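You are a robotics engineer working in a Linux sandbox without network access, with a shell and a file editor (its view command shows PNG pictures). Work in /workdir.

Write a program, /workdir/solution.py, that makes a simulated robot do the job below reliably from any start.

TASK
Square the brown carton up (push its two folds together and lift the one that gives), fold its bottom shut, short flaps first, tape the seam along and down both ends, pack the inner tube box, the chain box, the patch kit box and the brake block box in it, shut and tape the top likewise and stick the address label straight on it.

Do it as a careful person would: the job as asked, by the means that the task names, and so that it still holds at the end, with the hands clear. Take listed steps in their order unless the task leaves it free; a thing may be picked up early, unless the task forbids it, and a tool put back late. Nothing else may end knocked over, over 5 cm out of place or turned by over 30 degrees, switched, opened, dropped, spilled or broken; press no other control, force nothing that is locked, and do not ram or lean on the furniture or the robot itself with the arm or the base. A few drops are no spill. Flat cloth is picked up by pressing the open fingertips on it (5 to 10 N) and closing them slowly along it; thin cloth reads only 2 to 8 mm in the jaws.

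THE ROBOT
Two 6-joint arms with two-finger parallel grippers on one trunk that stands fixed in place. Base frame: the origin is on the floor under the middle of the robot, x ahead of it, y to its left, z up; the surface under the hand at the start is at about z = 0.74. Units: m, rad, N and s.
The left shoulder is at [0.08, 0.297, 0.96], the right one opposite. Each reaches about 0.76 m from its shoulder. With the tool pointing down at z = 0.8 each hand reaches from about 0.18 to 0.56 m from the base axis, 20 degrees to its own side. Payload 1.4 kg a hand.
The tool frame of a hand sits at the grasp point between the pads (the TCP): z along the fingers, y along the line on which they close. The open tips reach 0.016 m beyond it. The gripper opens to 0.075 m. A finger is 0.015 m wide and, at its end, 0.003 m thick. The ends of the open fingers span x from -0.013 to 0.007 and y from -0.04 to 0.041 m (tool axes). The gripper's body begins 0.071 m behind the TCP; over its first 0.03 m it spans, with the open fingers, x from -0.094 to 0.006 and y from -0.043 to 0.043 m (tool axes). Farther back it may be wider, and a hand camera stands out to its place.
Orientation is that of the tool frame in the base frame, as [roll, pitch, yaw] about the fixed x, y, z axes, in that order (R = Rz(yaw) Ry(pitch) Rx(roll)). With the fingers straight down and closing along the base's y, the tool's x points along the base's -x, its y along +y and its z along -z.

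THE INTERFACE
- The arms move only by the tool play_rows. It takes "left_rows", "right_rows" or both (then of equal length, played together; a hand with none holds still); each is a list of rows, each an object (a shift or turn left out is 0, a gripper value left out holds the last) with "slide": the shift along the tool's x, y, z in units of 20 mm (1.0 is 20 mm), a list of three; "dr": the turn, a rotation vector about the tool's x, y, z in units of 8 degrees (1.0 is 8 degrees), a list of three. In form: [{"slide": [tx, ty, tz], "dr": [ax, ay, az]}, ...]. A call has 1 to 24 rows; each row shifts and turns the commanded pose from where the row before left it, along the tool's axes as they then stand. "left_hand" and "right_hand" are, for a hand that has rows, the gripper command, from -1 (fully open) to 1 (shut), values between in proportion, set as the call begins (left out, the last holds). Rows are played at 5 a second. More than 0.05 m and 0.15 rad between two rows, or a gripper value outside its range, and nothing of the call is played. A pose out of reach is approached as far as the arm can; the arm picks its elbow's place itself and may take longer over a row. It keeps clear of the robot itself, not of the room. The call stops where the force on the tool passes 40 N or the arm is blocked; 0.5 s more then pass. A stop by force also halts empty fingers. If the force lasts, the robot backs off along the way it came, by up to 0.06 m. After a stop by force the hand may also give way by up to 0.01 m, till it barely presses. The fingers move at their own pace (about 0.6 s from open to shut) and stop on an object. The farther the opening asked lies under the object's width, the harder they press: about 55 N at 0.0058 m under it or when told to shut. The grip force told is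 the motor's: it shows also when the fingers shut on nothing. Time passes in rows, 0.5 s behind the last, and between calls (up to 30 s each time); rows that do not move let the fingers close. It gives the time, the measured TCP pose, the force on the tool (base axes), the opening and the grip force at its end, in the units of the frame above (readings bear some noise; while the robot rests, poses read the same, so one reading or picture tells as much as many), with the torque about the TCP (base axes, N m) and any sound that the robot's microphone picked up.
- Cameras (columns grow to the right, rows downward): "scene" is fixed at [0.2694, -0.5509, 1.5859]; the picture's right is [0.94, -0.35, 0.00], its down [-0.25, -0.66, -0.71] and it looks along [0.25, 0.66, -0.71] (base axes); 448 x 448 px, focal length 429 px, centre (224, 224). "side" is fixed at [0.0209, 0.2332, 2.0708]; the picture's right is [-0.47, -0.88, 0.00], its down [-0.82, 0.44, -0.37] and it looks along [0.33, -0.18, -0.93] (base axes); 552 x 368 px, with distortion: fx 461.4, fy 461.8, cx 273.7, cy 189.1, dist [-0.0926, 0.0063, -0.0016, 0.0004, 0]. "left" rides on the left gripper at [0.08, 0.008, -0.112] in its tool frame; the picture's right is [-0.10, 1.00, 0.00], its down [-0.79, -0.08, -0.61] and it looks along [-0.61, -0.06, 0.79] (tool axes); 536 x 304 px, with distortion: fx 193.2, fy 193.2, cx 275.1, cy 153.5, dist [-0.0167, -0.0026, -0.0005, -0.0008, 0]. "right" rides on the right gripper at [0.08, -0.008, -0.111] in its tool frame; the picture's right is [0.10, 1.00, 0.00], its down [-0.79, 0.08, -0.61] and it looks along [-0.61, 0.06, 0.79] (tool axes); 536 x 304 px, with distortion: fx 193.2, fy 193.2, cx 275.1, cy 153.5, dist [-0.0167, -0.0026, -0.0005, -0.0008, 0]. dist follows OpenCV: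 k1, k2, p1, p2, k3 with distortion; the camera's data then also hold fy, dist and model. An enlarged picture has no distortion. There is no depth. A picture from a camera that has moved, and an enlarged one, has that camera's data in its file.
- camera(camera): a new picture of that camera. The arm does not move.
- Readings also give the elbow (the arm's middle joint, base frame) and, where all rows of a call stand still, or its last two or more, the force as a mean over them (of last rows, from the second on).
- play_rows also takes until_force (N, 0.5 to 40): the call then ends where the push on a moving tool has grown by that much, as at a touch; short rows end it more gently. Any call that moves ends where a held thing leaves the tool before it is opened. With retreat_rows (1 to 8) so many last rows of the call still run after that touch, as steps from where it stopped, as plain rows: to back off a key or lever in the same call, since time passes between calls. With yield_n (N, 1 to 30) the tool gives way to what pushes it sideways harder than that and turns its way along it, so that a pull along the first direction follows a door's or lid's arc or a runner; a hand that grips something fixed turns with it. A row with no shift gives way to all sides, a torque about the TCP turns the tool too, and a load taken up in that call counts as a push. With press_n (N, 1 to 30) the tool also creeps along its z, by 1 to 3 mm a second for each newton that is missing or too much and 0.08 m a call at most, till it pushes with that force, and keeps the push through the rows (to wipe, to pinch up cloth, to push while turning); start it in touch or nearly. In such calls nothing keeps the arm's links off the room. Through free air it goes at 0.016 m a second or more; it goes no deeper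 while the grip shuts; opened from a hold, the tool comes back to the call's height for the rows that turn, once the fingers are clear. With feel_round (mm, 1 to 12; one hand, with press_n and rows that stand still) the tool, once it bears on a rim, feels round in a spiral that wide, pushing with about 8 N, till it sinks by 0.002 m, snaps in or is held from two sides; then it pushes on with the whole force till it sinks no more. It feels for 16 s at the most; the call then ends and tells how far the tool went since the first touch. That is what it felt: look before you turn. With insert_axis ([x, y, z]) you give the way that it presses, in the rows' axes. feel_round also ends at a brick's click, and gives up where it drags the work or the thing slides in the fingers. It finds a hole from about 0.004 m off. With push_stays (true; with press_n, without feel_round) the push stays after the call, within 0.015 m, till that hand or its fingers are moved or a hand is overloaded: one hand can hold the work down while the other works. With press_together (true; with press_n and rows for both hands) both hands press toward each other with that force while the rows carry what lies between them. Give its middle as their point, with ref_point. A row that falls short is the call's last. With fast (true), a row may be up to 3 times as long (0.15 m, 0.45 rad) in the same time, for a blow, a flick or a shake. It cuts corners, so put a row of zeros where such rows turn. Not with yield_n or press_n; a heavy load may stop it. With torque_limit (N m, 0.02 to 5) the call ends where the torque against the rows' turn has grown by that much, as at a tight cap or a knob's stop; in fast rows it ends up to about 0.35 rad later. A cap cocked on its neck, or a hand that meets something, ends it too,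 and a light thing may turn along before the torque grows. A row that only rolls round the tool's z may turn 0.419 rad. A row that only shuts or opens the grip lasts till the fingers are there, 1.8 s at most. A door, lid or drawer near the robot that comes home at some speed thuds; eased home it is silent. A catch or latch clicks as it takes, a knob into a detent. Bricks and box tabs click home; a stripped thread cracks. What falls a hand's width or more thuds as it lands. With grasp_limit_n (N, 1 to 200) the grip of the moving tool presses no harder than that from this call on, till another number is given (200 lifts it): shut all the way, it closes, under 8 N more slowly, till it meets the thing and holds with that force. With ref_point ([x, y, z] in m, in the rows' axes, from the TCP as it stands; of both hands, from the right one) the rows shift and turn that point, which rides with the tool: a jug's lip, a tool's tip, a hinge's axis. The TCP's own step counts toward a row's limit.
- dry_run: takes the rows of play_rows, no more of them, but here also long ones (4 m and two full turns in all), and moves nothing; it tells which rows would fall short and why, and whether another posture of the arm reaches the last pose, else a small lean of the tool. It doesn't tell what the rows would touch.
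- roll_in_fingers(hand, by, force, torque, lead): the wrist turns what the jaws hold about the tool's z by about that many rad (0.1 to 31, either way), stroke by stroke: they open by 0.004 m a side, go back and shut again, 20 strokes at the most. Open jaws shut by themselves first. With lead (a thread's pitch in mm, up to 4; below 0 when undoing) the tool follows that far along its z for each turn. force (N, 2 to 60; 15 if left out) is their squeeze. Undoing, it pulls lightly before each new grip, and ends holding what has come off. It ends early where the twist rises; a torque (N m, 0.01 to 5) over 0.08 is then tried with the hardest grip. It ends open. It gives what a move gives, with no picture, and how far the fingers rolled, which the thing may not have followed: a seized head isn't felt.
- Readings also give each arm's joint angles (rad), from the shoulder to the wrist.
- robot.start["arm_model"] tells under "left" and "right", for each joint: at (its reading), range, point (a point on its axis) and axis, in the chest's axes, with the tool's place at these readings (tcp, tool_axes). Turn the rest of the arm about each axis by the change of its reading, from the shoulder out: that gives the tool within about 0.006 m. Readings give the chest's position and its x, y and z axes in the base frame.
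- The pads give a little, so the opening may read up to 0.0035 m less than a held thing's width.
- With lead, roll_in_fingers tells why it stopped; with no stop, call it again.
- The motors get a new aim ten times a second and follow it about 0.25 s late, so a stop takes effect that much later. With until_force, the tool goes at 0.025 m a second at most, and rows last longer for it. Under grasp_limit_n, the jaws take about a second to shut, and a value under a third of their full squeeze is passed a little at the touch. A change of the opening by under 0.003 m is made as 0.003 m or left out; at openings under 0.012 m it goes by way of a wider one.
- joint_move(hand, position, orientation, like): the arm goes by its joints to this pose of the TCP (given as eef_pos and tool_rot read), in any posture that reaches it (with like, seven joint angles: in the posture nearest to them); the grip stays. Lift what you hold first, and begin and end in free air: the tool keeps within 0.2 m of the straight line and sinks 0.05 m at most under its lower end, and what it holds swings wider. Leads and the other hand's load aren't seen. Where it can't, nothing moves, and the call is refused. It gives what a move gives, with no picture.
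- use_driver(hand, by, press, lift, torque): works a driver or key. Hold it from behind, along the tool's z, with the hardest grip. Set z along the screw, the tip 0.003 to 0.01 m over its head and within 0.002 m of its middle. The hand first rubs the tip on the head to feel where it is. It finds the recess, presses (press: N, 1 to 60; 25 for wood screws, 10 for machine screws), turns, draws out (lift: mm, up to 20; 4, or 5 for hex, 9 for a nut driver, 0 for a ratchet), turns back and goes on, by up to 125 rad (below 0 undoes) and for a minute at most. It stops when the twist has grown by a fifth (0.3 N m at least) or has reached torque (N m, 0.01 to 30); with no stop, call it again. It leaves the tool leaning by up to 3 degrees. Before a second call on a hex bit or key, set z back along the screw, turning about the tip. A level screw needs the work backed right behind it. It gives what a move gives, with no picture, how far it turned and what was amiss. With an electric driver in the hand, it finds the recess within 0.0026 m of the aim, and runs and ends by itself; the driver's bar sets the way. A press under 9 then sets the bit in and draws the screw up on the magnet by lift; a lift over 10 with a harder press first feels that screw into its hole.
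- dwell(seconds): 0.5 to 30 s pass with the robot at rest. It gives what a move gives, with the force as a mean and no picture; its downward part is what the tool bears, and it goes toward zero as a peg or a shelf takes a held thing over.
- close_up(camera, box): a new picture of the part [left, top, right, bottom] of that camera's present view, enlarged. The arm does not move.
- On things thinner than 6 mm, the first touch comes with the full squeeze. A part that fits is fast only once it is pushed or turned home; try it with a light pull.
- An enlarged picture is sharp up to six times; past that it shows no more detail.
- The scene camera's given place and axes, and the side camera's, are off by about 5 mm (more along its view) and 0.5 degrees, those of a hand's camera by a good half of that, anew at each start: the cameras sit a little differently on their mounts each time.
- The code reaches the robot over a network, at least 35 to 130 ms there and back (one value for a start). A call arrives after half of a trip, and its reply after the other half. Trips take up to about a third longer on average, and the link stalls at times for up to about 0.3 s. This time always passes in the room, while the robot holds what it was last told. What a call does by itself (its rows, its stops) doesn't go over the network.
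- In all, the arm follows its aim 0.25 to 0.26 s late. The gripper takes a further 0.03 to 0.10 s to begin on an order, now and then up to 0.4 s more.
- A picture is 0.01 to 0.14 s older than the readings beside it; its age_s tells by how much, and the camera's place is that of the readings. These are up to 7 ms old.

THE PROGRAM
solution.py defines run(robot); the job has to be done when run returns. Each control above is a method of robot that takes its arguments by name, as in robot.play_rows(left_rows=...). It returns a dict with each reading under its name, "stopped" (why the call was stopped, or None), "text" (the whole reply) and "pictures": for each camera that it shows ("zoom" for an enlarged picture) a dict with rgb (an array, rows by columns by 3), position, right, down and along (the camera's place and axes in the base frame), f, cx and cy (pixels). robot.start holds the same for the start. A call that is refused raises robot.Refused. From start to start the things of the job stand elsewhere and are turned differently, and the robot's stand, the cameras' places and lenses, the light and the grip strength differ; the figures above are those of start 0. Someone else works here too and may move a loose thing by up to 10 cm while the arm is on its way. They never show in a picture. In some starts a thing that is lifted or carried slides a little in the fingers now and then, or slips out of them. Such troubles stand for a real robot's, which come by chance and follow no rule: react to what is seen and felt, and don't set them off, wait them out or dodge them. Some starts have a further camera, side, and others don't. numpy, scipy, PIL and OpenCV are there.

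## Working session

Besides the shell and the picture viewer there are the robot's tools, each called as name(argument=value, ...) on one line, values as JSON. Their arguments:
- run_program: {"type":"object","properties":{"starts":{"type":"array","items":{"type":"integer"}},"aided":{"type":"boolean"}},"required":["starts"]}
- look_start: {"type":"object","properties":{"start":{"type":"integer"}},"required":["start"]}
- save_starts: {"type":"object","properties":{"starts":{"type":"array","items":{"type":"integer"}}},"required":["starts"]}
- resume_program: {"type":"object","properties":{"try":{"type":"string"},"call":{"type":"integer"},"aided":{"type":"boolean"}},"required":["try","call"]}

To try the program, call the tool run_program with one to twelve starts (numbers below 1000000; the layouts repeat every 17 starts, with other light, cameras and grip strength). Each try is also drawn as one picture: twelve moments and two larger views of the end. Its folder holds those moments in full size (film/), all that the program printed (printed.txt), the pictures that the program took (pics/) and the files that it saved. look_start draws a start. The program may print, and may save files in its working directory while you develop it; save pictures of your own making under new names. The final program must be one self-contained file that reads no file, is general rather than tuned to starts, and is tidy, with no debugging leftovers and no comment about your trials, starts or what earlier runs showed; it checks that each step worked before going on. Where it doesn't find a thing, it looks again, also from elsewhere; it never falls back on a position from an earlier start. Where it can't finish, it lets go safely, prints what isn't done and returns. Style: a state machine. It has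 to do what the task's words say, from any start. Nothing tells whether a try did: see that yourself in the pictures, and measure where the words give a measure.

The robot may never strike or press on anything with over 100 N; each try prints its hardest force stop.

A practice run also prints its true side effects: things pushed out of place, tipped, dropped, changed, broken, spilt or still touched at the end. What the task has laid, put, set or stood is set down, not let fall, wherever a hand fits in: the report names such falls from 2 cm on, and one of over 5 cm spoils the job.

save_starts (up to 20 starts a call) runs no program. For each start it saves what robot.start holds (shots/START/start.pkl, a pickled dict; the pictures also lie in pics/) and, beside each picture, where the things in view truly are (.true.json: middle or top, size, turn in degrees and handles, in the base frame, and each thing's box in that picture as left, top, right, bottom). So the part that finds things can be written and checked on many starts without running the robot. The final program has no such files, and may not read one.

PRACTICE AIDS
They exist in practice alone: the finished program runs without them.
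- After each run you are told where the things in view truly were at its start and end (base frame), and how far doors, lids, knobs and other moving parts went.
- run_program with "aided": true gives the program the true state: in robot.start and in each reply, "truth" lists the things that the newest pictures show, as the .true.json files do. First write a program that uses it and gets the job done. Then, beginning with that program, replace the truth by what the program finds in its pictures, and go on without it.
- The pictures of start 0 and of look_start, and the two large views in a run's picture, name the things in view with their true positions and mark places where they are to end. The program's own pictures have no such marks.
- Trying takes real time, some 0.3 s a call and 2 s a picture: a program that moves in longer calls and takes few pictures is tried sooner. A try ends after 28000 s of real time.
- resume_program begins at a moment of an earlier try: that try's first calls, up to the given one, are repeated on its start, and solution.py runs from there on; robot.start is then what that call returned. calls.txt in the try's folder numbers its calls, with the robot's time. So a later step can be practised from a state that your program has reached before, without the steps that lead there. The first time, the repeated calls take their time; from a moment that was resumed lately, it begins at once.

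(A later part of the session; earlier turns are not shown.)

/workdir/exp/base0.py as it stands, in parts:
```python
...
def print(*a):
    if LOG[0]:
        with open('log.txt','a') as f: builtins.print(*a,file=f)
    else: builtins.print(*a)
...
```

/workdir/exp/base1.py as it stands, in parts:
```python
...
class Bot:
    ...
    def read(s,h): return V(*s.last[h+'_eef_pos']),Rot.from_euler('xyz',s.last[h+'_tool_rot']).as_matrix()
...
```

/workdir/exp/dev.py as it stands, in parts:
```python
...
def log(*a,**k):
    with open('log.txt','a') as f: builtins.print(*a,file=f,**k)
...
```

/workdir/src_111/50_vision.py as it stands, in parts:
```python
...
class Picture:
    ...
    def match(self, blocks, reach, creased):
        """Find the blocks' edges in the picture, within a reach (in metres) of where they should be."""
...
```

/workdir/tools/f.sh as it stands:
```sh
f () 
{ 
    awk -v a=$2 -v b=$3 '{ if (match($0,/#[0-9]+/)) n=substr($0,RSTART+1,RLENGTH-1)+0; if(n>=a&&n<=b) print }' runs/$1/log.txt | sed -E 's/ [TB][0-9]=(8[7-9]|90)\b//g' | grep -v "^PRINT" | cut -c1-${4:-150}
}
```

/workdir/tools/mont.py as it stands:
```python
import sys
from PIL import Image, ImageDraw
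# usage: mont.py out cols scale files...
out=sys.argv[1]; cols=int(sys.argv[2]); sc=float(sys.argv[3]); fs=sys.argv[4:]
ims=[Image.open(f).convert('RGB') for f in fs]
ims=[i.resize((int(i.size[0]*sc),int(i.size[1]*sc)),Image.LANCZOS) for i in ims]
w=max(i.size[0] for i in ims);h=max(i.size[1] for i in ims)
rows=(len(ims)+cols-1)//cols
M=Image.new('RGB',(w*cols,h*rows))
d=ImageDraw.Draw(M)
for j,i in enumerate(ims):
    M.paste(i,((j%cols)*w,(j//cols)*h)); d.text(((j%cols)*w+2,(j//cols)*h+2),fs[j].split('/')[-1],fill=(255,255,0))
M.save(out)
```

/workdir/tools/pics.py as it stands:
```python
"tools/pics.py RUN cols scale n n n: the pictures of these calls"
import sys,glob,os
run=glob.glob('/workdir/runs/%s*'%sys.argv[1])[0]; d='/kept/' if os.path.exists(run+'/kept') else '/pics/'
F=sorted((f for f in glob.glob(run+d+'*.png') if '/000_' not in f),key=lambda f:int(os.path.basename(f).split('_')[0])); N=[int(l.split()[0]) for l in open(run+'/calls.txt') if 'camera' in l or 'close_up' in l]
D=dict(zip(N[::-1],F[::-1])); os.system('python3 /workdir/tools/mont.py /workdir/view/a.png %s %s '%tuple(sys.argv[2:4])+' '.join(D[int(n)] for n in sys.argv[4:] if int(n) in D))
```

```bash
cd /workdir; ls runs | tail -20; source tools/f.sh; grep -n "PRINT\|==" runs/111_start113/log.txt | cut -c1-150 | head -80
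```

```text
103_start103
104_start104
104_start105
104_start106
104_start107
105_start105
106_start105
107_start104
107_start106
107_start107
108_start107
109_start104
110_start108
110_start109
110_start110
111_start111
111_start112
111_start113
111_start114
111_start115
1:=== #0 survey t=0 cpu=1 
4:=== #47 lay_gun_ready t=101 cpu=37 
9:=== #73 open_up t=158 cpu=38 
16:=== #124 square_up t=229 cpu=48 
19:=== #142 stand_up t=261 cpu=50 
23:=== #165 true_up t=298 cpu=55 
26:=== #186 fold_short_flaps t=333 cpu=59 
30:=== #213 fold_long_flaps t=381 cpu=64 
31:PRINT fold_long_flaps: no posture serves to bend a flap
34:=== #213 take_stock t=381 cpu=64 
42:=== #256 fold_short_flaps t=512 cpu=76 
44:PRINT fold_short_flaps: the carton cannot be shut where it stands
48:=== #266 take_stock t=532 cpu=80 
56:=== #305 stand_up t=646 cpu=89 
59:=== #319 fold_short_flaps t=670 cpu=94 
63:=== #342 fold_long_flaps t=708 cpu=98 
68:=== #374 hold_seam t=755 cpu=101 
70:=== #390 tape t=777 cpu=102 
81:=== #418 tape_far_end t=822 cpu=105 
97:=== #463 check_tape t=903 cpu=108 
104:=== #486 lay_on_side t=966 cpu=110 
107:=== #502 stand_up t=994 cpu=113 
110:=== #518 pack t=1031 cpu=118 
117:=== #564 pack t=1093 cpu=121 
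124:=== #607 pack t=1145 cpu=123 
125:=== #607 fetch_box t=1145 cpu=127 
128:=== #619 pack t=1172 cpu=129 
129:=== #619 fetch_box t=1172 cpu=132 
132:=== #629 pack t=1192 cpu=133 
135:PRINT pack: no posture serves to pack the patch kit box
138:=== #645 take_stock t=1214 cpu=135 
147:=== #704 stand_up t=1349 cpu=142 
152:=== #735 pack t=1394 cpu=149 
159:=== #779 pack t=1457 cpu=152 
165:=== #818 pack t=1500 cpu=156 
172:=== #865 fold_short_flaps t=1558 cpu=158 
176:=== #892 fold_long_flaps t=1601 cpu=163 
181:=== #926 hold_seam t=1650 cpu=165 
183:=== #941 tape t=1674 cpu=166 
194:=== #965 tape_far_end t=1716 cpu=170 
196:PRINT tape_far_end: the carton is not to be seen
200:=== #969 take_stock t=1724 cpu=171 
207:=== #1012 check_tape t=1811 cpu=175 
216:=== #1036 hold_seam t=1878 cpu=180 
218:=== #1048 tape t=1895 cpu=181 
231:=== #1085 tape_far_end t=1948 cpu=185 
239:PRINT tape_far_end: a move was cut short: right hand out of reach, approached as far as the arm can: row 7 (row 7: the arm would meet the other ar
243:=== #1102 take_stock t=1984 cpu=187 
251:=== #1146 check_tape t=2085 cpu=192 
260:=== #1171 hold_seam t=2160 cpu=198 
262:=== #1183 tape t=2178 cpu=198 
274:=== #1210 tape_far_end t=2224 cpu=202 
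290:=== #1254 check_tape t=2306 cpu=206 
297:=== #1275 return_gun t=2366 cpu=208 
302:=== #1307 take_label t=2400 cpu=209 
306:=== #1325 lay_label t=2427 cpu=210 
308:=== #1345 press_label t=2458 cpu=211 
313:=== #1373 finish t=2490 cpu=213 
314:PRINT Done.
315:=== end #1375
```

```bash
cd /workdir; sed -n '23,47p;124,151p' runs/111_start113/log.txt | sed -E 's/ [TB][0-9]=(8[7-9]|90)\b//g' | cut -c1-210
```

```text
=== #165 true_up t=298 cpu=55 
#177 true_up carton 0.404 -0.083 0.871 u96 z-1.00 th77 T1=5 | off 4 slr 1.49/0.02 0s -7 +3 -1 yaw+0.1 th-0  
#186 true_up carton 0.414 -0.083 0.871 u88 z-1.00 th89 T1=5 | off 10 slr 1.50/0.01 0s -8 +2 -1 yaw-0.7 th+0  <<<<9
=== #186 fold_short_flaps t=333 cpu=59 
#196 fold_short_flaps carton 0.414 -0.083 0.871 u88 z-1.00 th89 T1=5 | off 5 slr 5.28/0.08 0s -4 +1 -1 yaw+0.0 th+1 B0+4 B1+4 
#203 fold_short_flaps carton 0.429 -0.030 0.871 u88 z-1.00 th88 B0=38 T1=5 B2=7 | off 19 slr 4.24/1.01 1s -9 -55 -1 yaw-4.3 th+2 B0+22 B1+13 B2+95 B3+3 <<<<95
#213 fold_short_flaps carton 0.423 -0.040 0.872 u91 z-1.00 th87 B0=38 T1=5 B2=2 | off 133 slr 4.12/0.05 1s +35 +5 -1 yaw+32.9 th+3 B0+57 B1+16 B2+93 B3+4 <<<<93
=== #213 fold_long_flaps t=381 cpu=64 
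PRINT fold_long_flaps: no posture serves to bend a flap
TROUBLE no posture serves to bend a flap #213 ['fold_long_flaps:2368', 'pinch:2357', 'approach:2016', '<lambda>:2357', 'best_of:607']
pinch_plan right 14560 of 8: 0:joints[  17   58   14  104   34 -109]; 0:arm sph23/50 -2mm; 0:arm* sph23/50 -15mm; 1:joints[  17   63   14   99   34 -109]; 2:joints[  16   57   26   84   37 -110]; 3:ar
=== #213 take_stock t=381 cpu=64 
#236 take_stock carton 0.426 -0.066 0.871 u99 z-1.00 th87 B0=38 T1=5 B2=4 | off 105 lslr 11.74/0.63 3s -15 +9 -1 yaw-5.6 th+0 B0+12 T1-4 T2-5 B2+49 <<<<49
#236 take_stock gun [ 0.413 -0.592  0.769] 22 | off 19 lslr 2.75/0.04 1s  
#236 take_stock inner tube box [0.472 0.134 0.761] -152 | off 1 lslr 0.11/0.13 1s -4 +2 +0 yaw-0.9 
#256 take_stock inner tube box [0.472 0.134 0.761] -152 | off 1 lslr 2.92/0.05 0s -4 +2 +0 yaw-0.9 
#256 take_stock chain box [0.326 0.249 0.755] 52 | off 6 lslr 2.57/0.16 1s -4 +9 +0 yaw+0.0 <<<<10
#256 take_stock patch kit box [ 0.623 -0.009  0.752] -104 | off 5 lslr 0.83/0.07 1s -3 +2 +0 yaw+0.4 
#256 take_stock brake block box [0.506 0.271 0.755] -29 | off 11 lslr 1.65/0.40 1s -5 +1 +0 yaw+3.7 <<<<11
=== #256 fold_short_flaps t=512 cpu=76 
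#266 fold_short_flaps carton 0.440 -0.094 0.886 u100 z-0.99 th87 B0=38 B2=56 | off 68 slr 4.27/0.18 1s -14 -13 -16 yaw+3.2 th-4 B0+11 B1+9 T2-3 B2-6 B3+6 <<<<29
PRINT fold_short_flaps: the carton cannot be shut where it stands
TROUBLE the carton cannot be shut where it stands #266 ['fold_short_flaps:2340', 'approach:2016', 'plan:2334']
l [0.405 0.024 0.972] err [-1  0  0] dq [-0.1 -0.2  0.1 -0.8  0.4  0.6] F [ 0.7 -0.4 -0.4] w 0.0000
r [ 0.418 -0.145  0.961] err [ 2 -3 -2] dq [ 0.1  0.3 -0.7 -0.4 -3.   0. ] F [ 1.7 -0.2 -3.3] w 0.0000
=== #607 pack t=1145 cpu=123 
=== #607 fetch_box t=1145 cpu=127 
#614 fetch_box patch kit box [ 0.622 -0.01   0.752] -105 | off 4 slr 0.54/0.04 0s -4 +1 +0 yaw-0.7 
#619 fetch_box patch kit box [0.516 0.078 0.752] -105 | off 6 slr 0.67/0.02 0s -4 -1 +0 yaw-1.1 
=== #619 pack t=1172 cpu=129 
=== #619 fetch_box t=1172 cpu=132 
#625 fetch_box patch kit box [0.516 0.081 0.752] -104 | off 5 slr 0.84/0.04 0s -4 +2 +0 yaw-0.0 
#629 fetch_box patch kit box [0.385 0.122 0.752] -104 | off 5 sl 0.83/0.03 0s -4 +0 +0 yaw-0.3 
=== #629 pack t=1192 cpu=133 
#634 take_box patch kit box [0.387 0.124 0.752] -105 | off 3 sl 0.68/0.03 0s -2 +2 +0 yaw-0.6 
#645 pack carton 0.341 -0.029 0.792 u140 z1.00 th89 | off 315 slr 0.74/0.35 0s -30 -156 +0 yaw+50.8 th+1 T2-6 T3+10 <<<<235
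PRINT pack: no posture serves to pack the patch kit box
TROUBLE no posture serves to pack the patch kit box #645 ['pack:2568', 'approach:2016', 'plan:2566', 'best_of:607']

=== #645 take_stock t=1214 cpu=135 
#650 held patch kit box slid [ 1. -0. -2.] [-0. -0. -0.] -0 +3 -9 yaw-0.7 tilt-36.9 | -0 +2 -10 yaw-0.7 tilt-36.9 |
   felt 16.3
#664 put_down patch kit box [0.38  0.12  0.752] -106 | off 9 sl 0.65/0.01 0s -4 +1 +0 yaw-1.5 
#685 take_stock carton 0.439 -0.098 0.792 u117 z1.00 th89 T3=11 | off 220 lslr 4.89/0.82 2s -26 +11 +0 yaw+29.3 th+1 T1+3 T2-7 T3-6 <<<<72
#685 take_stock gun [ 0.424 -0.604  0.769] 20 | off 3 lslr 1.56/0.01 0s  
#685 take_stock patch kit box [0.38  0.049 0.752] 67 | off 372 lslr 0.00/0.00 0s -25 -72 +0 yaw-39.7 <<<<136
#704 take_stock patch kit box [0.4   0.123 0.752] 107 | off 278 lslr 3.07/0.18 1s -5 +2 +0 yaw-0.2 
#704 take_stock brake block box [0.501 0.272 0.755] -34 | off 11 lslr 1.27/0.02 0s -10 +2 +0 yaw-1.1 <<<<12
=== #704 stand_up t=1349 cpu=142 
#714 carry carton 0.438 -0.094 0.792 u118 z1.00 th89 | off 20 slr 6.43/0.25 0s -10 -5 +0 yaw+27.4 th+2 T2-7 T3+10 <<<<53
#722 carry carton 0.438 -0.094 0.792 u118 z1.00 th89 T3=9 | off 54 slr 6.59/0.08 0s -5 -2 +0 yaw+0.0 th+2 T0+7 
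#729 carry carton 0.438 -0.094 0.792 u118 z1.00 th89 T1=3 T3=11 | off 6 slr 6.43/0.07 0s -4 +2 +0 yaw-0.9 th+1 T3-12 <<<<12
#735 carry carton 0.405 -0.078 0.792 u83 z1.00 th89 | off 10 slr 6.35/0.05 0s -3 +2 +0 yaw-0.6 th+0 T2-5 T3-3 
```

```bash
cd /workdir; sed -n 1,330p src/35_holds.py
```

```text
# ---------------------------------------------------------------- holds and pushes
# Each plan gives the aims of one hand through one piece of work, and their cost.

WORK_SPOT = vec(0.395, -0.08)   # where both hands get best at the standing carton
FOLD_SPOTS = np.linspace(-0.03, 0.03, 5)
# The right jaws' way over the top and back, as (corner angle, push downward, gap behind, gap above).
PAST_SQUARE = [(85, 0, 0, 0.003), (95, 4), (106, 5), (116, 5), (126, 5), (137, 5),
               (126, 2), (114, 2), (102, 1), (90, 0, 0.003, 0.002), (84, 0, 0.02, 0.03)]
FEEL_FROM = 0.016   # from how far over its place a held thing is lowered by feel
ASTRIDE = 0.04      # the opening of the jaws that take the carton past square
FIRST_BEND = 65     # how far the first long flap is bent by the jaws, degrees
SEAM_SPOT = 0.07    # where the left hand holds the seam, from its middle


def jaws_along(closing, leans, side_leans=(0,)):
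    """Tool frames that close along a level direction and lean about it, with a cost for tipping sideways."""
    lean, side_lean, flip = grid(leans, side_leans, (-1, 1))
    z = turn(np.cross(UP, closing), side_lean) @ turn(closing, lean) @ -UP
    return axes_from(z, np.cross(closing, z) * flip[:, None]), 0.1 * np.abs(side_lean)


def flat_frame(carton):
    """On the table under the middle of the wall that the carton lies on, with x toward the left fold."""
    lowest = min((carton.wall(side).centre for side in LONG_SIDES), key=lambda centre: centre[2])
    return Block(vec(*lowest[:2], TABLE), axes_from(UP, carton.along()), ZERO)


def opened(carton, corner):
    """The lying carton at another corner angle, with the wall that it lies on left in place."""
    other = carton.changed(corner=corner)
    return other.changed(other.centre + flat_frame(carton).centre - flat_frame(other).centre).resting()


def sprung_back(carton):
    """The carton as it is likely to be once nothing holds it."""
    if not carton.upper_end():
        return opened(carton, max(2, carton.corner - 60))
    end = carton.upper_end()
    free = LONG_SIDES if carton.is_shut(60) else range(4)
    return carton.changed(flaps={(side, end): 0.56 * carton.flaps[side, end] for side in free})


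def tilted(carton, angle):
    """The flat carton lifted at its right fold as a whole."""
    fold = flat_frame(carton).centre + LENGTH / 2 * carton.along()
    tilt = turn(np.cross(UP, carton.along()), angle)
    return carton.changed(fold + tilt @ (carton.centre - fold), tilt @ carton.axes)


def fold_aim(arm, carton, spot, corner, squeeze=0.0, back=0.0, above=0.0):
    """Shut fingertips on this hand's fold of the carton, as it opens to a corner angle."""
    left_fold = vec(LENGTH / 2, 0, BOARD)
    right_fold = vec(-LENGTH / 2 - WIDTH * np.cos(corner * DEG), 0, BOARD + WIDTH * np.sin(corner * DEG))
    push, inward = squeeze * unit(left_fold - right_fold), -arm.side * AHEAD
    point, push, lean = (left_fold, -push[0] * AHEAD, 52 if corner > 93 else 35) if arm.side > 0 else (right_fold, push, 24)
    point = point - back * inward + above * UP + spot * LEFT
    axes = axes_from(inward * np.sin(lean * DEG) - UP * np.cos(lean * DEG), LEFT)
    return placed(Aim(point, axes, touch_aims(point, inward, axes).at * vec(0, 1, 1), push), flat_frame(carton))


def astride_aim(arm, carton, spot, corner, press=0.0, back=0.0, above=0.0):
    """Open jaws astride the upper right fold: one fingertip on the top wall, the other behind the right wall."""
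    depth = ASTRIDE * np.sin(24 * DEG) - BOARD
    inside = min(0.003, (depth * np.cos(corner * DEG) - BOARD) / np.sin(corner * DEG))
    aim = fold_aim(arm, carton, spot, corner, 0, back - inside, above - depth)
    return aim._replace(at=TIP - ASTRIDE / 2 * LEFT, force=-press * UP)


def slid_along(carton, way):
    return carton.changed(carton.centre + way * carton.along())


def fold_spot(world, arms, carton, creep=0.0):
    """Where along the folds of the flat carton the hands have most room, if it creeps so far to the left."""
    def cost(arm, pose, spot):
        way = [fold_aim(arm, pose, spot, *moment) for moment in ((2, 0, 0.012), (2, 20), (90, 3))]
        return way_cost(arm, way, world.clutter(), 0) + 300 * spot ** 2

    crept = slid_along(carton, creep)
    if not (world.has_room_for(carton, creep / 2) and world.has_room_for(opened(crept, 90), creep / 2)):
        return None, UNFIT
    return cheapest((spot, cost(arms[0], crept, spot) + cost(arms[1], carton, spot)) for spot in FOLD_SPOTS)


def squaring_plan(world, arms, carton):
    """The left fingertips stop the opened carton while the right jaws raise it and take it past square.

    On the way they push it as far to the right as this and the carrying after it need; that pose is given too.
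    """
    left, right = arms

    def plan(there, spot):
        corner = 80 if apart(there, carton) else 106
        stopping = [fold_aim(left, carton, spot, corner, *moment)
                    for moment in [(0, 0.02, 0.03), (0, 0.002, 0.004)] + [(2, 0, 0.004)] * 5]
        stopping += [fold_aim(left, there, spot, *moment) for moment in [(corner, 2, 0, 0.004), (95, 2, 0, 0.004)]]
        stopping += [fold_aim(left, there, spot, 106, 0, *gaps) for gaps in [(0, 0.004), (0.09, 0.07), (0.15, 0.17)]]
        pushing = [astride_aim(right, carton, spot, carton.corner, 0, 0.02, 0.03)]
        pushing += [astride_aim(right, carton, spot, angle, 0, 0, 0.003) for angle in np.linspace(carton.corner, 76, 6)]
        pushing += [astride_aim(right, there, spot, *moment) for moment in PAST_SQUARE]
        ways = {left: stopping, right: pushing}
        return (ways, opened(there, 82)), 600 * spot ** 2 + sum(way_cost(arm, ways[arm], world.clutter(), 0) for arm in arms)

    def rate(there):
        (ways, square), cost = cheapest(plan(there, spot) for spot in FOLD_SPOTS)
        if cost >= UNFIT or not world.has_room_for(opened(there, 135), 0):
            return None, UNFIT
        tip = tip_for(square, BOTTOM)
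        return (ways, square), cost + min(carrying_cost(world, arms, square, square.at(WORK_SPOT, 86), tip), 20 * TIGHT) / 4

    return search([(slid_along(carton, -shift), 60 * shift) for shift in (0, 0.025, 0.05, 0.075, 0.1)], rate, 4)


def drag_plan(arm, point, start, goal, blocks, press, rise=0.0):
    """Shut fingertips that come down on a point of a thing, draw it to a goal and lift off."""
    way, down = carried(Aim(point, LEVEL), start, goal).point - point, -press * UP
    drag = down + 0.45 * press * way / max(norm(way), 0.005)
    moments = [(start, rise + 0.03, ZERO), (start, 0, ZERO), (start, 0, down), (start, 0, drag), (goal, 0, drag),
               (goal, 0, down / 2), (goal, 0, ZERO), (goal, rise + 0.05, ZERO)]
    return choose(arm, [Stage(shifted(carried(touch_aims(point, -UP, STEEP), start, pose), above * UP, force),
                              blocks, 2 * (1 + STEEP[:, 2, 2])) for pose, above, force in moments], 0, rigid=True)


def tipping(carton, goal, tip):
    """The poses of a carton that is lifted a little, tipped about its long axis and set down at a goal."""
    poses = [carton.toward(goal, part) for part in np.linspace(0, 1, 10)]
    poses = [pose.tipped(tip * i / 9).resting(0.012) for i, pose in enumerate(poses)]
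    return [carton] + poses + [poses[-1].resting(-0.002)]


def squeeze_plan(world, arm, poses):
    """Shut fingertips on a short wall, from before the touch through the carton's poses to after it.

    They hold best when they meet the wall at a slant, with the back of one finger toward it.
    """
    carton = poses[0]
    wall = carton.wall(carton.side_of(arm))
    inward, normal = unit(carton.centre - wall.centre) @ carton.axes, -wall.axes[:, 0] @ carton.axes
    lean, toward, roll = grid((56, 60), np.arange(0, 360, 5), np.arange(0, 360, 5))
    axes = axes_from(normal, UP) @ turn(UP, toward) @ turn(LEFT, lean) @ turn(UP, roll)
    axes = axes[np.abs(axes[:, :, 0] @ normal + 0.05) < 0.2]
    balance = np.average([block.centre for block in carton.blocks()], 0,
                         [block.half.prod() for block in carton.blocks()])
    point = (wall.centre + BOARD / 2 * wall.axes[:, 0] + balance - 2 * carton.centre) @ carton.axes
    point += 0.02 * (normal - inward)   # toward the sharper corner, so that the squeeze squares the carton
    moments = [(carton, 0.025, 0), (carton, 0, 0)] + [(pose, 0, 8) for pose in poses]
    moments += [(poses[-1], 0, 0), (poses[-1], 0.025, 0)]
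    return choose(arm, [Stage(placed(touch_aims(point - gap * inward, inward, axes, force), pose), world.around())
                        for pose, gap, force in moments], 0, rigid=True)


def carrying_cost(world, arms, carton, goal, tip):
    return sum(squeeze_plan(world, arm, tipping(carton, goal, tip))[1] for arm in arms)


def tip_for(carton, end):
    """By how much the carton has to be tipped, if it lies on a wall, to stand with this end up."""
    return 0 if carton.upper_end() else 90 * np.sign(np.cross(end * carton.axes[:, 2], UP) @ carton.along())


def short_flap_plan(world, arm, carton, side, reach, others=None):
    """Shut fingertips that fold a short flap in and past level, keeping to their half of the carton."""
    end, out = carton.upper_end(), unit(carton.wall(side).centre - carton.centre)
    start, stages = carton.flaps[side, end], []
    angles = [start - 20, *(start + (90 - start) * vec(0, 0.11, 0.22, 0.33, 0.5, 0.67, 0.83, 1))]
    angles += [102, 112 if end == BOTTOM else 105, 102]
    for angle in angles:
        bent = carton.changed(flaps={(k, end): max(angle, carton.flaps[k, end]) for k in SHORT_SIDES})
        bent = bent.squared() if angle > 25 else bent
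        face = bent.flap(side, end).axes[:, 0]
        point = carton.hinge(side, end) + reach * (UP * np.cos(angle * DEG) - out * np.sin(angle * DEG))
        lean = np.arccos(np.clip(-ATTITUDES[:, :, 2] @ face, -1, 1)) / DEG
        axes = ATTITUDES[(lean < 70) & ((lean > 50) & (np.abs(ATTITUDES[:, :, 0] @ face) < 0.3) | (angle > 25))]
        blocks = world.around() + [bent.wall(k)._replace(margin=0.004) for k in range(4)]
        blocks += [bent.flap(k, end)._replace(margin=-0.01 if k == side or bent.flaps[k, end] > 80 else 0.004)
                   for k in range(4)]
        blocks.append(Block(carton.centre - 0.2 * out, axes_from(UP, out), vec(0.2, 0.25, 0.6), 0.008))
        stages.append(Stage(touch_aims(point + BOARD / 2 * face, -face, axes, np.clip(angle - start, 0, 20) / 5),
                            blocks, 0.3 * (-axes[:, :, 2] @ face) * (angle < 60)))
    return choose(arm, stages[:-1] + [stages[-1]._replace(others=others)], 0)


def span_plan(world, arm, carton, away):
    """Open jaws that take the left short flap down and then hold both, clear of the long flap `away`."""
    side, end = carton.left_side(), carton.upper_end()
    out, stages = unit(carton.wall(side).centre - carton.centre), []
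    axes, _ = jaws_along(out, np.arange(-50, 51, 5))
    for angle in (30, 50, 65, 80, 95):
        point = (carton.hinge(side, end) + 0.0725 * (UP * np.cos(angle * DEG) - out * np.sin(angle * DEG))
                 - 0.039 * out + BOARD / 2 * UP - 0.005 * carton.wall(away).axes[:, 0])
        blocks = world.around() + carton.blocks()[:4]
        blocks += [carton.flap(away, end, max(45 * (angle > 90), carton.flaps[away, end])), carton.flap(4 - away, end)]
        stages.append(Stage(Aim(point, axes, touch_aims(point, -UP, axes).at * vec(1, 0, 1),
                                -UP * np.clip(angle - 60, 0, 30) / 6), blocks))
    return choose(arm, stages, OPEN, rigid=True)


def pinch_plan(world, arm, poses, side, others=None, leave=0.05):
    """Jaws that come down over a standing flap, go with it through the carton's poses and draw off it again."""
    flaps = [pose.flap(side, pose.upper_end()) for pose in poses]
    spot, lean, flip = grid(np.linspace(-1, 1, 7) * (flaps[0].half[1] - 0.012), np.arange(-80, 81, 5), (-1, 1))
    z = turn(AHEAD, lean) @ -UP
    axes, stages = axes_from(z, np.cross(AHEAD, z) * flip[:, None]), []
    for i, back in [(0, 0.05)] + [(i, 0) for i in range(len(poses))] + [(-1, leave)]:
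        blocks = [block._replace(margin=-0.003) for block in poses[i].blocks()]
        blocks.append(flaps[i]._replace(half=flaps[i].half + back * AHEAD))
        stages.append(Stage(placed(Aim((0.018 + back) * UP + spot[:, None] * LEFT, axes), flaps[i]),
                            world.around() + blocks, 0, others))
    return choose(arm, stages, 0.014, rigid=True)


def bend_plan(world, arm, carton, side, angles, others, leave=0.05):
    return pinch_plan(world, arm, [carton.bent([side], angle) for angle in angles], side, others, leave)


def truing_plan(world, arms, carton, goal):
    """Both hands on the short flaps of the standing tube, which they draw to a goal and a little past square."""
    poses = [carton.toward(goal, min(part, 1)).changed(corner=carton.corner + (92 - carton.corner) * part)
             for part in (0, 0.25, 0.5, 0.75, 1, 1.2, 1)]
    ways, total, others = {}, 0, None
    for arm in arms:
        ways[arm], cost = pinch_plan(world, arm, poses, carton.side_of(arm), others)
        total, others = total + cost, swept(arm, ways[arm][-2:], 0.034)
    return ways, total


def seam_plan(world, arm, carton, others, taping):
    """Jaws that bear on both long flaps across the seam and take them down; also their opening at each aim.

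    They keep clear of the other arm, first as it holds a flap and then as it comes taping.
    """
    end, lid = carton.upper_end(), carton.lid()
    start = min(carton.flaps[side, end] for side in LONG_SIDES) - 3
    axes, cost = jaws_along(lid.axes[:, 1], np.arange(-50, 51, 5), (-5, 0, 5))
    cost = cost + 2 * np.maximum(axes[:, 2, 2] + 0.87, 0)
    moments = [(start, 0.05, 0)] + [(start + (68 - start) * part, 0, 5 * part) for part in (0, 0.35, 0.7, 1)]
    stages, openings = [], []
    for angle, above, force in moments + [(80, 0, 5.5), (90, 0, 6)]:
        flaps = [carton.flap(side, end, max(angle, carton.flaps[side, end] - 3)) for side in LONG_SIDES]
        high, low = sorted((flap.centre + flap.axes @ vec(BOARD / 2, 0, 0.019) for flap in flaps), key=lambda p: -p[2])
        across = (low - high) @ lid.axes[:, 1]
        openings.append(min(OPEN, abs(across)))
        point = high + np.sign(across) * openings[-1] / 2 * lid.axes[:, 1] + SEAM_SPOT * lid.axes[:, 0] + above * UP
        push = -force * sum(flap.axes[:, 0] * (angle >= carton.flaps[side, end] - 3) for side, flap in zip(LONG_SIDES, flaps))
        stages.append(Stage(Aim(point, axes, touch_aims(point, -UP, axes).at * vec(1, 0, 1), push * vec(0.5, 0.5, 1)),
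                            world.around() + carton.blocks()[:4], cost, taping if angle == 90 else others if angle < 70 else None))
    aims, cost = choose(arm, stages, OPEN, rigid=True)
    return (aims, openings), cost


def first_bend_plan(world, arm, carton, side, others):
    """The first long flap bent over the short ones, and then a little more."""
    angles = [*np.linspace(carton.flaps[side, carton.upper_end()], FIRST_BEND - 10, 5), FIRST_BEND]
    return bend_plan(world, arm, carton, side, angles, others, 0)


def second_bend_plan(world, arm, carton, side, others):
    """The second long flap bent as far as the first one leaves room for, and eased back."""
    start = carton.flaps[side, carton.upper_end()]
    return search([(angle, (68 - angle) / 2) for angle in (68, 63, 58)], lambda angle: bend_plan(
        world, arm, carton, side, [*np.linspace(start, angle, 5), 0.55 * angle], others), 5)


def long_flaps_cost(world, left, right, carton, first, others=None):
    """The cost of the holds that shut the long flaps, with this one before the other."""
    hold, cost = first_bend_plan(world, right, carton, first, others)
    holding, half_shut = swept(right, hold[-1:], 0.022), carton.bent(SHORT_SIDES, 88).bent([first], FIRST_BEND)
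    if cost < UNFIT:
        cost += second_bend_plan(world, left, half_shut, 4 - first, holding)[1]
    return cost + seam_plan(world, left, half_shut.bent([4 - first], 30), holding, None)[1]


def shutting_cost(world, left, right, carton, first):
    """The cost of all the holds that shut the upper end, with this long flap before the other."""
    side, carton = carton.left_side(), carton.squared()
    span, cost = span_plan(world, left, carton, first)
    spanning = swept(left, span[-1:], OPEN)
    cost += long_flaps_cost(world, left, right, carton.bent(SHORT_SIDES, 92), first, spanning)
    if cost < UNFIT:
        cost += short_flap_plan(world, left, carton, side, 0.062)[1]
        cost += short_flap_plan(world, right, carton, 2 - side, 0.052, spanning)[1]
    return cost


def brace_plan(world, arm, lid, others):
    """Shut fingertips that press the carton to the table beside the seam."""
    index, along, across = grid(np.arange(len(STEEP)), (-0.06, -0.02, 0.02, 0.06), (-0.048, 0.048))
    point = lid.centre + np.c_[along, -across] @ lid.axes[:, :2].T
    cost = 3 * np.abs(along - 0.02) + 2 * (1 + STEEP[index, 2, 2])
    return choose(arm, [Stage(touch_aims(point + above * UP, -UP, STEEP[index], force), world.around(), cost, spheres)
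                        for above, force, spheres in ((0.03, 0, None), (0, 13, others))], 0, rigid=True)


def gun_hold(lean, flipped):
    """A hold on the gun's handle, in the gun's frame; flipped, the hand camera looks over the roll."""
    along = -0.06 if flipped else 0.001 * lean - 0.082
    return Aim(vec(along, HANDLE[1], -0.002), turn(LEFT, -lean) @ DOWN @ turn(UP, 180 * flipped))


def roller_aim(hold, lid, along, height, slope, ahead=0.0, up=0.0):
    """The gun's roller at a place in the seam's plane, with the gun sloping down to it from its handle."""
    axes = axes_from(LEFT, -vec(np.cos(slope * DEG), 0, np.sin(slope * DEG))) @ hold.axes
    return placed(Aim(vec(along, 0, height), axes, (ROLLER - hold.point) @ hold.axes, vec(ahead, 0, up)), lid)


# Places of the roller, as (along the seam, over the lid, slope of the gun, push along the seam, push upward).
WALL_RUN, WALL_DEPTH = LENGTH / 2 + BOARD + ROLLER_RADIUS, 0.045
FAR_DEPTH = 0.06    # the tape ends up to two centimetres behind the roller
TAPE_BEFORE = (-WALL_RUN - 0.02, -WALL_DEPTH, 79, 0, 0)
TAPE_UP = [(-WALL_RUN, -WALL_DEPTH, 79, 0, 0), (-WALL_RUN, -WALL_DEPTH, 79, 4, 0), (-WALL_RUN, -0.02, 79, 4, 0)]
TAPE_CLIMB = [(-WALL_RUN + 0.8 * rise, rise - 0.003, 79, 2.5, 0) for rise in np.arange(0, 0.035, 0.006)]
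TAPE_OVER = [(-0.108, ROLLER_RADIUS, 79, 1.5, -4), (-0.015, ROLLER_RADIUS, 92, 1, -4.5)]
TAPE_BACK = [(-0.015, 0.035, 92, 0, 0), (-WALL_RUN - 0.02, 0.035, 79, 0, 0)]
TAPE_OFF = [(WALL_RUN + 0.012, -0.05, 42, 0, 0), (WALL_RUN + 0.045, -0.02, 56, 0, 0), (WALL_RUN + 0.05, 0.045, 60, 0, 0)]


def tape_along(slope):
    return [(0.03, ROLLER_RADIUS, 70, 1, -4.5), (0.06, ROLLER_RADIUS, 45, 1, -4.5), (0.085, ROLLER_RADIUS, slope, 0.5, -4)]


def tape_round(slope, beyond=0.008):
    return [(0.108, ROLLER_RADIUS, slope, 0.5, -4), (0.122, 0.0085, slope, 0, -1),
            (WALL_RUN + beyond, 0.003, slope, 0, 0), (WALL_RUN + beyond, -0.015, slope, 0, 0)]


def tape_down(slope):
    return [(WALL_RUN, -0.015, slope, -4, 0), (WALL_RUN, -FAR_DEPTH, slope + 6, -4, -0.5),
            (WALL_RUN, -FAR_DEPTH, slope + 6, 0, 0)]
```

```bash
cd /workdir; sed -n '190,215p' runs/111_start113/calls.txt | cut -c1-150; python3 tools/pics.py 111_start113 3 0.8 194 195 196 201 202 203 211 212 213
```

```text
190 350.2 s play_rows
191 351.1 s play_rows
192 351.9 s play_rows
193 352.7 s play_rows
194 352.8 s close_up
195 352.9 s camera
196 353.0 s camera
197 358.7 s play_rows
198 364.1 s play_rows
199 365.7 s play_rows
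200 368.3 s play_rows
201 368.4 s close_up
202 368.5 s camera
203 368.6 s camera
204 371.0 s play_rows
205 372.8 s play_rows
206 373.9 s play_rows
207 374.7 s play_rows
208 375.7 s play_rows
209 379.4 s play_rows
210 381.0 s play_rows
211 381.1 s close_up
212 381.2 s camera
213 381.4 s camera
214 384.1 s play_rows
215 390.5 s play_rows
```

View /workdir/view/a.png

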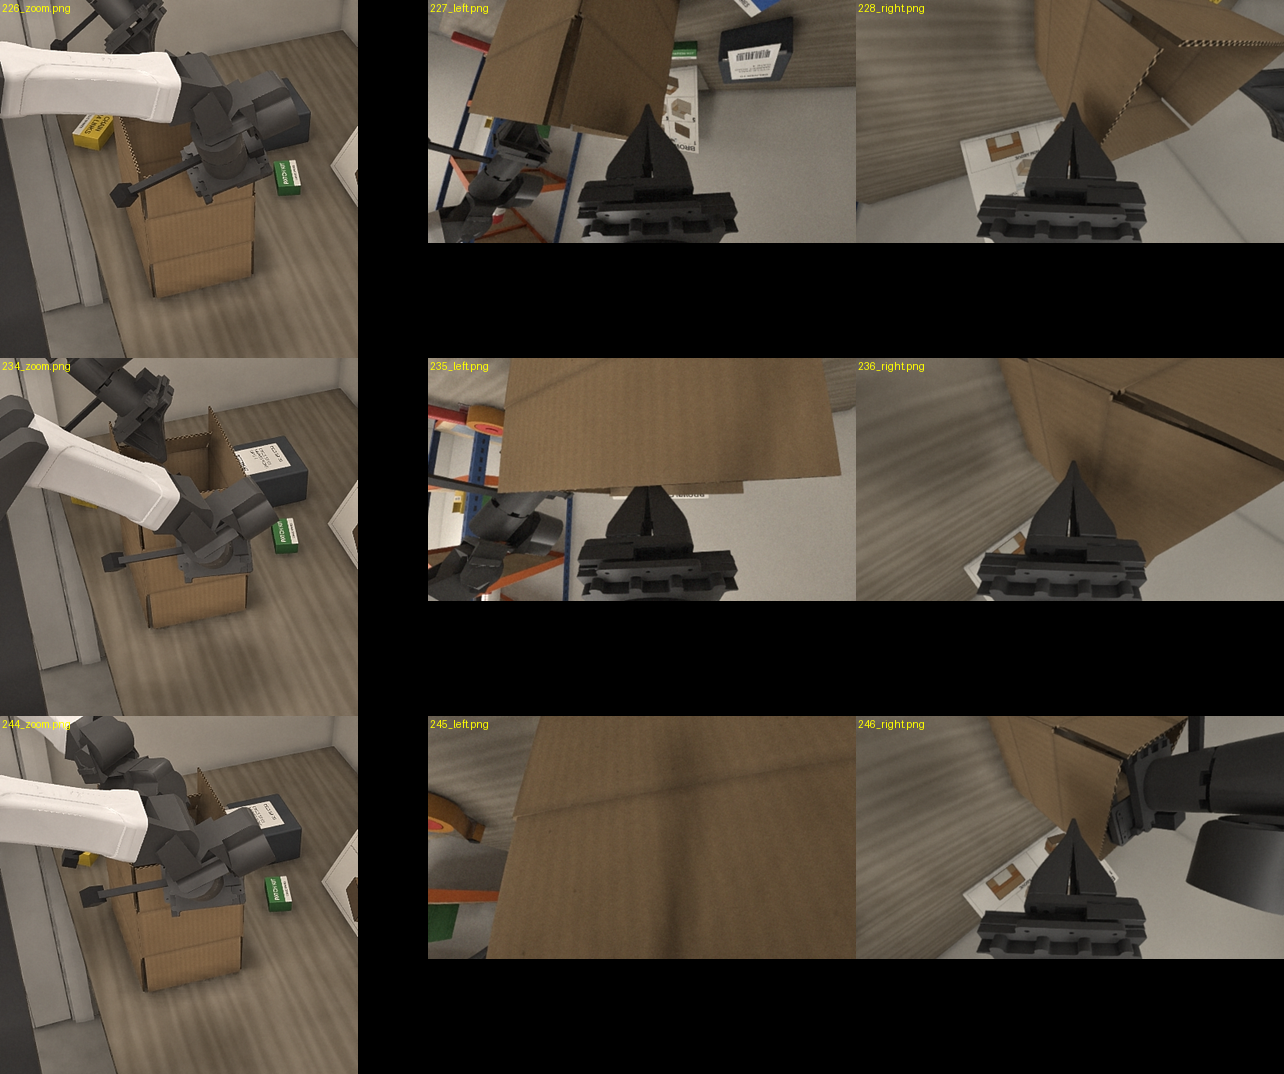

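```bash
cd /workdir; python3 - <<'EOF'
import glob,re
for d in sorted(glob.glob('runs/09[5-9]*')+glob.glob('runs/1*')):
    try: L=open(d+'/log.txt').read().splitlines()
    except: continue
    out=[]
    for i,l in enumerate(L):
        if l.startswith('===') and 'fold_short_flaps' in l:
            rows=[]
            for m in L[i+1:i+8]:
                if m.startswith('==='): break
                g=re.match(r'#\d+ fold_short_flaps carton (\S+) (\S+) \S+ u(\d+) z(\S+) th(\d+)',m)
                if g: rows.append([float(x) for x in g.groups()])
            if len(rows)>=3:
                a,b=rows[-3],rows[-2]; out.append('%s dx%+3.0f dy%+3.0f du%+2.0f th%d'%('T' if a[3]>0 else 'B',(b[0]-a[0])*1e3,(b[1]-a[1])*1e3,b[2]-a[2],a[4]))
    if out: print(d[5:],' | '.join(out))
EOF
```

```text
101_start102 B dx -2 dy +4 du-2 th87
104_start105 B dx +1 dy +1 du-3 th94 | T dx +0 dy +0 du+0 th90
104_start106 B dx -1 dy +1 du-2 th86 | T dx +0 dy +0 du+0 th88
107_start104 B dx -1 dy +4 du-3 th88 | T dx +0 dy +0 du+0 th91
107_start106 B dx +4 dy -1 du-1 th88 | T dx +0 dy +0 du+0 th89
107_start107 B dx +1 dy -1 du-2 th90 | T dx +0 dy -1 du+0 th90
110_start108 B dx +4 dy +0 du-3 th92
110_start109 B dx +3 dy -3 du-4 th90 | T dx +0 dy +0 du+0 th90
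110_start110 B dx +1 dy +0 du-1 th93
111_start111 B dx +2 dy +2 du-2 th88 | T dx +0 dy +0 du+0 th88
111_start112 B dx -1 dy +6 du-1 th90 | T dx +0 dy +0 du+0 th90
111_start113 B dx+15 dy+53 du+0 th89 | B dx -3 dy +4 du+0 th86 | T dx +1 dy +0 du+0 th89
111_start114 B dx +4 dy +2 du-2 th92 | T dx +0 dy +0 du+0 th88
111_start115 B dx +8 dy +8 du-1 th87 | T dx +1 dy +0 du+0 th88
```

```bash
cd /workdir; grep -n "0.062\|\.062" -r exp/*.py | cut -c1-200 | head
```

```text
exp/e15.py:1:def fold_plan(D,arm,C,side,end,angles,r=.062,others=None,also=()):
exp/e23.py:1:def fold_plan(D,arm,C,side,end,angles,r=.062,others=None,also=()):
exp/e24.py:1:def fold_plan(D,arm,C,side,end,angles,r=.062,others=None,also=()):
exp/e24.py:17:    p=C.hinge(side,end)+.062*f.axes[:,2]+lat[:,None]*f.axes[:,1]
exp/e28.py:6:        st.append(Stage(touch_aims(arc(C,1,BOTTOM,a,.062,.06)+up*UP,-UP,A,F),B+c.blocks()[:4]+[c.flap(3,BOTTOM,b) for b in(0,30,60)],k,H.spheres_of_other(L) if a<70 else None))
exp/lib2.py:1:def fold_plan(D,arm,C,side,end,angles,r=.062,lat=0,others=None):
exp/lib2.py:51:def gun_blocks(c,G): return [Block(c+G@vec(.065,0,0),G,vec(.088,.062,.029)),Block(c+G@vec(-.088,-.017,0),G,vec(.065,.011,.022))]
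```

```bash
cd /workdir; cat exp/ev.py exp/replay.py; ls -d runs/*/kept | wc -l; ls runs/*/finds.pkl | wc -l; df -h . | tail -1
```

```text
"re-run recorded sightings: ev.py run [name] [from-to]"
exec(open('/workdir/exp/replay.py').read())
lo,hi=map(int,(sys.argv[3] if len(sys.argv)>3 else '0-9999').split('-'))
for rec in records(sys.argv[1]):
    if rec['kind']!='sight' or rec['who']=='take_in' or len(sys.argv)>2 and sys.argv[2] not in rec['name'] or not lo<=rec['n']<=hi: continue
    r,E,P=scene_of(rec); s=E.sight(r['name'],r['guesses'],P,*r['args']); t=true_thing(r['truth'],r['name'],r['guesses'][0]); txt,size=errors(r['name'],s.thing,t) if t else ('',0)
    if size>float(os.environ.get('MIN',-1)) or not s.trusted(): print(r['n'],r['who'],r['name'],'%.2f/%.2f'%s[1:],txt,'<<<' if size>8 else '')
import sys,time,pickle,glob,json,os
exec(''.join(open(f).read() for f in sorted(glob.glob('/workdir/src/*.py'))+['/workdir/exp/dev.py']))
def draw(p,blocks,reach=None,creased=True,rgb=None,k=1):
    im=np.uint8(np.dstack([np.clip(p.image*60+128,0,255)]*3)) if rgb is None else rgb[...,::-1].copy(); im=cv2.resize(im,None,fx=k,fy=k)
    pts=edges_of(blocks)[0]; u,d=p.project(pts); ok=p.shows(u,d)&(d<p.depths(u,blocks)+.002)
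    cv=cv2.resize(np.uint8(p.arms.reshape(int(np.ceil(p.size[0]/4)),-1).T<2),im.shape[1::-1],interpolation=0); im[...,0]=np.where(cv,150,im[...,0])
    for a in u[ok]: cv2.circle(im,tuple(np.int32((a+.5)*k)),1,(0,0,255),-1)
    if reach:
        for a in p.match(blocks,reach,creased).pixels: cv2.circle(im,tuple(np.int32((a+.5)*k)),0,(0,255,0),-1)
    return im
def show(ims,cols,scale=1):
    h,w=max(i.shape[0] for i in ims),max(i.shape[1] for i in ims); M=np.zeros((h*-(-len(ims)//cols),w*cols,3),np.uint8)
    for j,i in enumerate(ims): M[j//cols*h:j//cols*h+i.shape[0],j%cols*w:j%cols*w+i.shape[1]]=i
    cv2.imwrite('/workdir/view/a.png',cv2.resize(M,None,fx=scale,fy=scale,interpolation=cv2.INTER_AREA))
class Rb: pass
def load_survey(path):
    R,T,T0=pickle.load(open(path,'rb')); r=Rb(); r.start={**R[0][2],'pictures':{n:d for n,d,_ in R[:3]}}; H=Hands(r); W=World(); E=Eyes(H,W); cams={c.name:c for c in E.cameras.values()}; P=[]
    for n,d,rep in R: H.note(rep); P.append(Picture(cams[n],d,H)); P[-1].rgb=cv2.undistort(d['rgb'],np.r_[np.c_[np.diag(P[-1].focal),P[-1].middle],[UP]],np.array(d.get('dist',np.zeros(5))))
    E.learn_tints(P); return E,P,T
exec(open('/workdir/exp/aid.py').read())
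def records(run):
    run=glob.glob('/workdir/runs/%s*'%run)[0]; out=[]
    with open(run+'/finds.pkl','rb') as f:
        while f.peek(1): out.append(dict(pickle.load(f),run=run))
    return out
@lru_cache(None)
def pic_files(run):
    F=sorted((f for f in glob.glob(run+'/kept/*.png') if '/000_' not in f),key=lambda f:int(os.path.basename(f).split('_')[0])); N=[int(l.split()[0]) for l in open(run+'/calls.txt') if 'camera' in l or 'close_up' in l]
    return dict(zip(N[::-1],F[::-1]))
def scene_of(rec):
    r=rich(rec); H=Hands.__new__(Hands); H.left,H.right=H.arms=tuple(r['arms']); now=[a.read for a in H.arms]; H.sounds=''; H.note(dict(r['pictures'][0][3],text='')); E=eyes_from(r['eyes'],H,r['world']); cams={c.name:c for c in E.cameras.values()}; P=[]
    for name,n,d,rep in r['pictures']:
        H.note(dict(rep,text='')); f=pic_files(r['run'])[n] if n else r['run']+'/kept/000_%s.png'%name; rgb=cv2.imread(f)[...,::-1]; p=Picture(cams[name],dict(d,rgb=rgb),H)
        p.rgb=cv2.undistort(rgb,np.r_[np.c_[np.diag(p.focal),p.middle],[UP]],np.array(d.get('dist',np.zeros(5)))); P.append(p)
    for a,q in zip(H.arms,now): a.read=q
    return r,E,P
PAINT=np.uint8([(90,150,200),(60,80,100),(170,170,170),(255,255,255),(0,0,0),(255,80,0),(0,200,0),(0,255,255),(0,0,255),(200,0,200),(0,128,255)])
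def crop(p,im,X,rad,n=170):
    u,d=p.project(X); h=rad*p.focal[0]/d; k=n/2/h; return cv2.warpAffine(im,np.array([[k,0,n/2-k*u[0]],[0,k,n/2-k*u[1]]]),(n,n),flags=cv2.INTER_LINEAR),lambda q:(q-u)*k+n/2
def detail(p,X,rad,models,n=170):
    a,f=crop(p,p.rgb[...,::-1].copy(),X,rad,n); b,_=crop(p,PAINT[p.shares.argmax(0)],X,rad,n)
    for B,c in zip(models,((0,0,255),(0,255,0))):
        u,d=p.project(edges_of(B)[0])
        for q in f(u[p.shows(u,d)&(d<p.depths(u,B)+.002)]): cv2.circle(a,tuple(np.int32(q+.5)),int(n>250),c,-1)
    return a,b
11
33
/dev/vda        252G  3.5G   78G   5% /
```

```bash
cd /workdir; grep -n "close_up" runs/111_start113/calls.txt | awk '{split($1,a,":"); if(a[2]>595&&a[2]<690) printf "%s ",a[2]}'; python3 tools/pics.py 111_start113 4 0.7 $(grep "close_up" runs/111_start113/calls.txt | awk '{if($1>595&&$1<670) printf "%s ",$1}')
```

```text
602 605 612 617 623 628 633 643 649 663 669 678 689 
```

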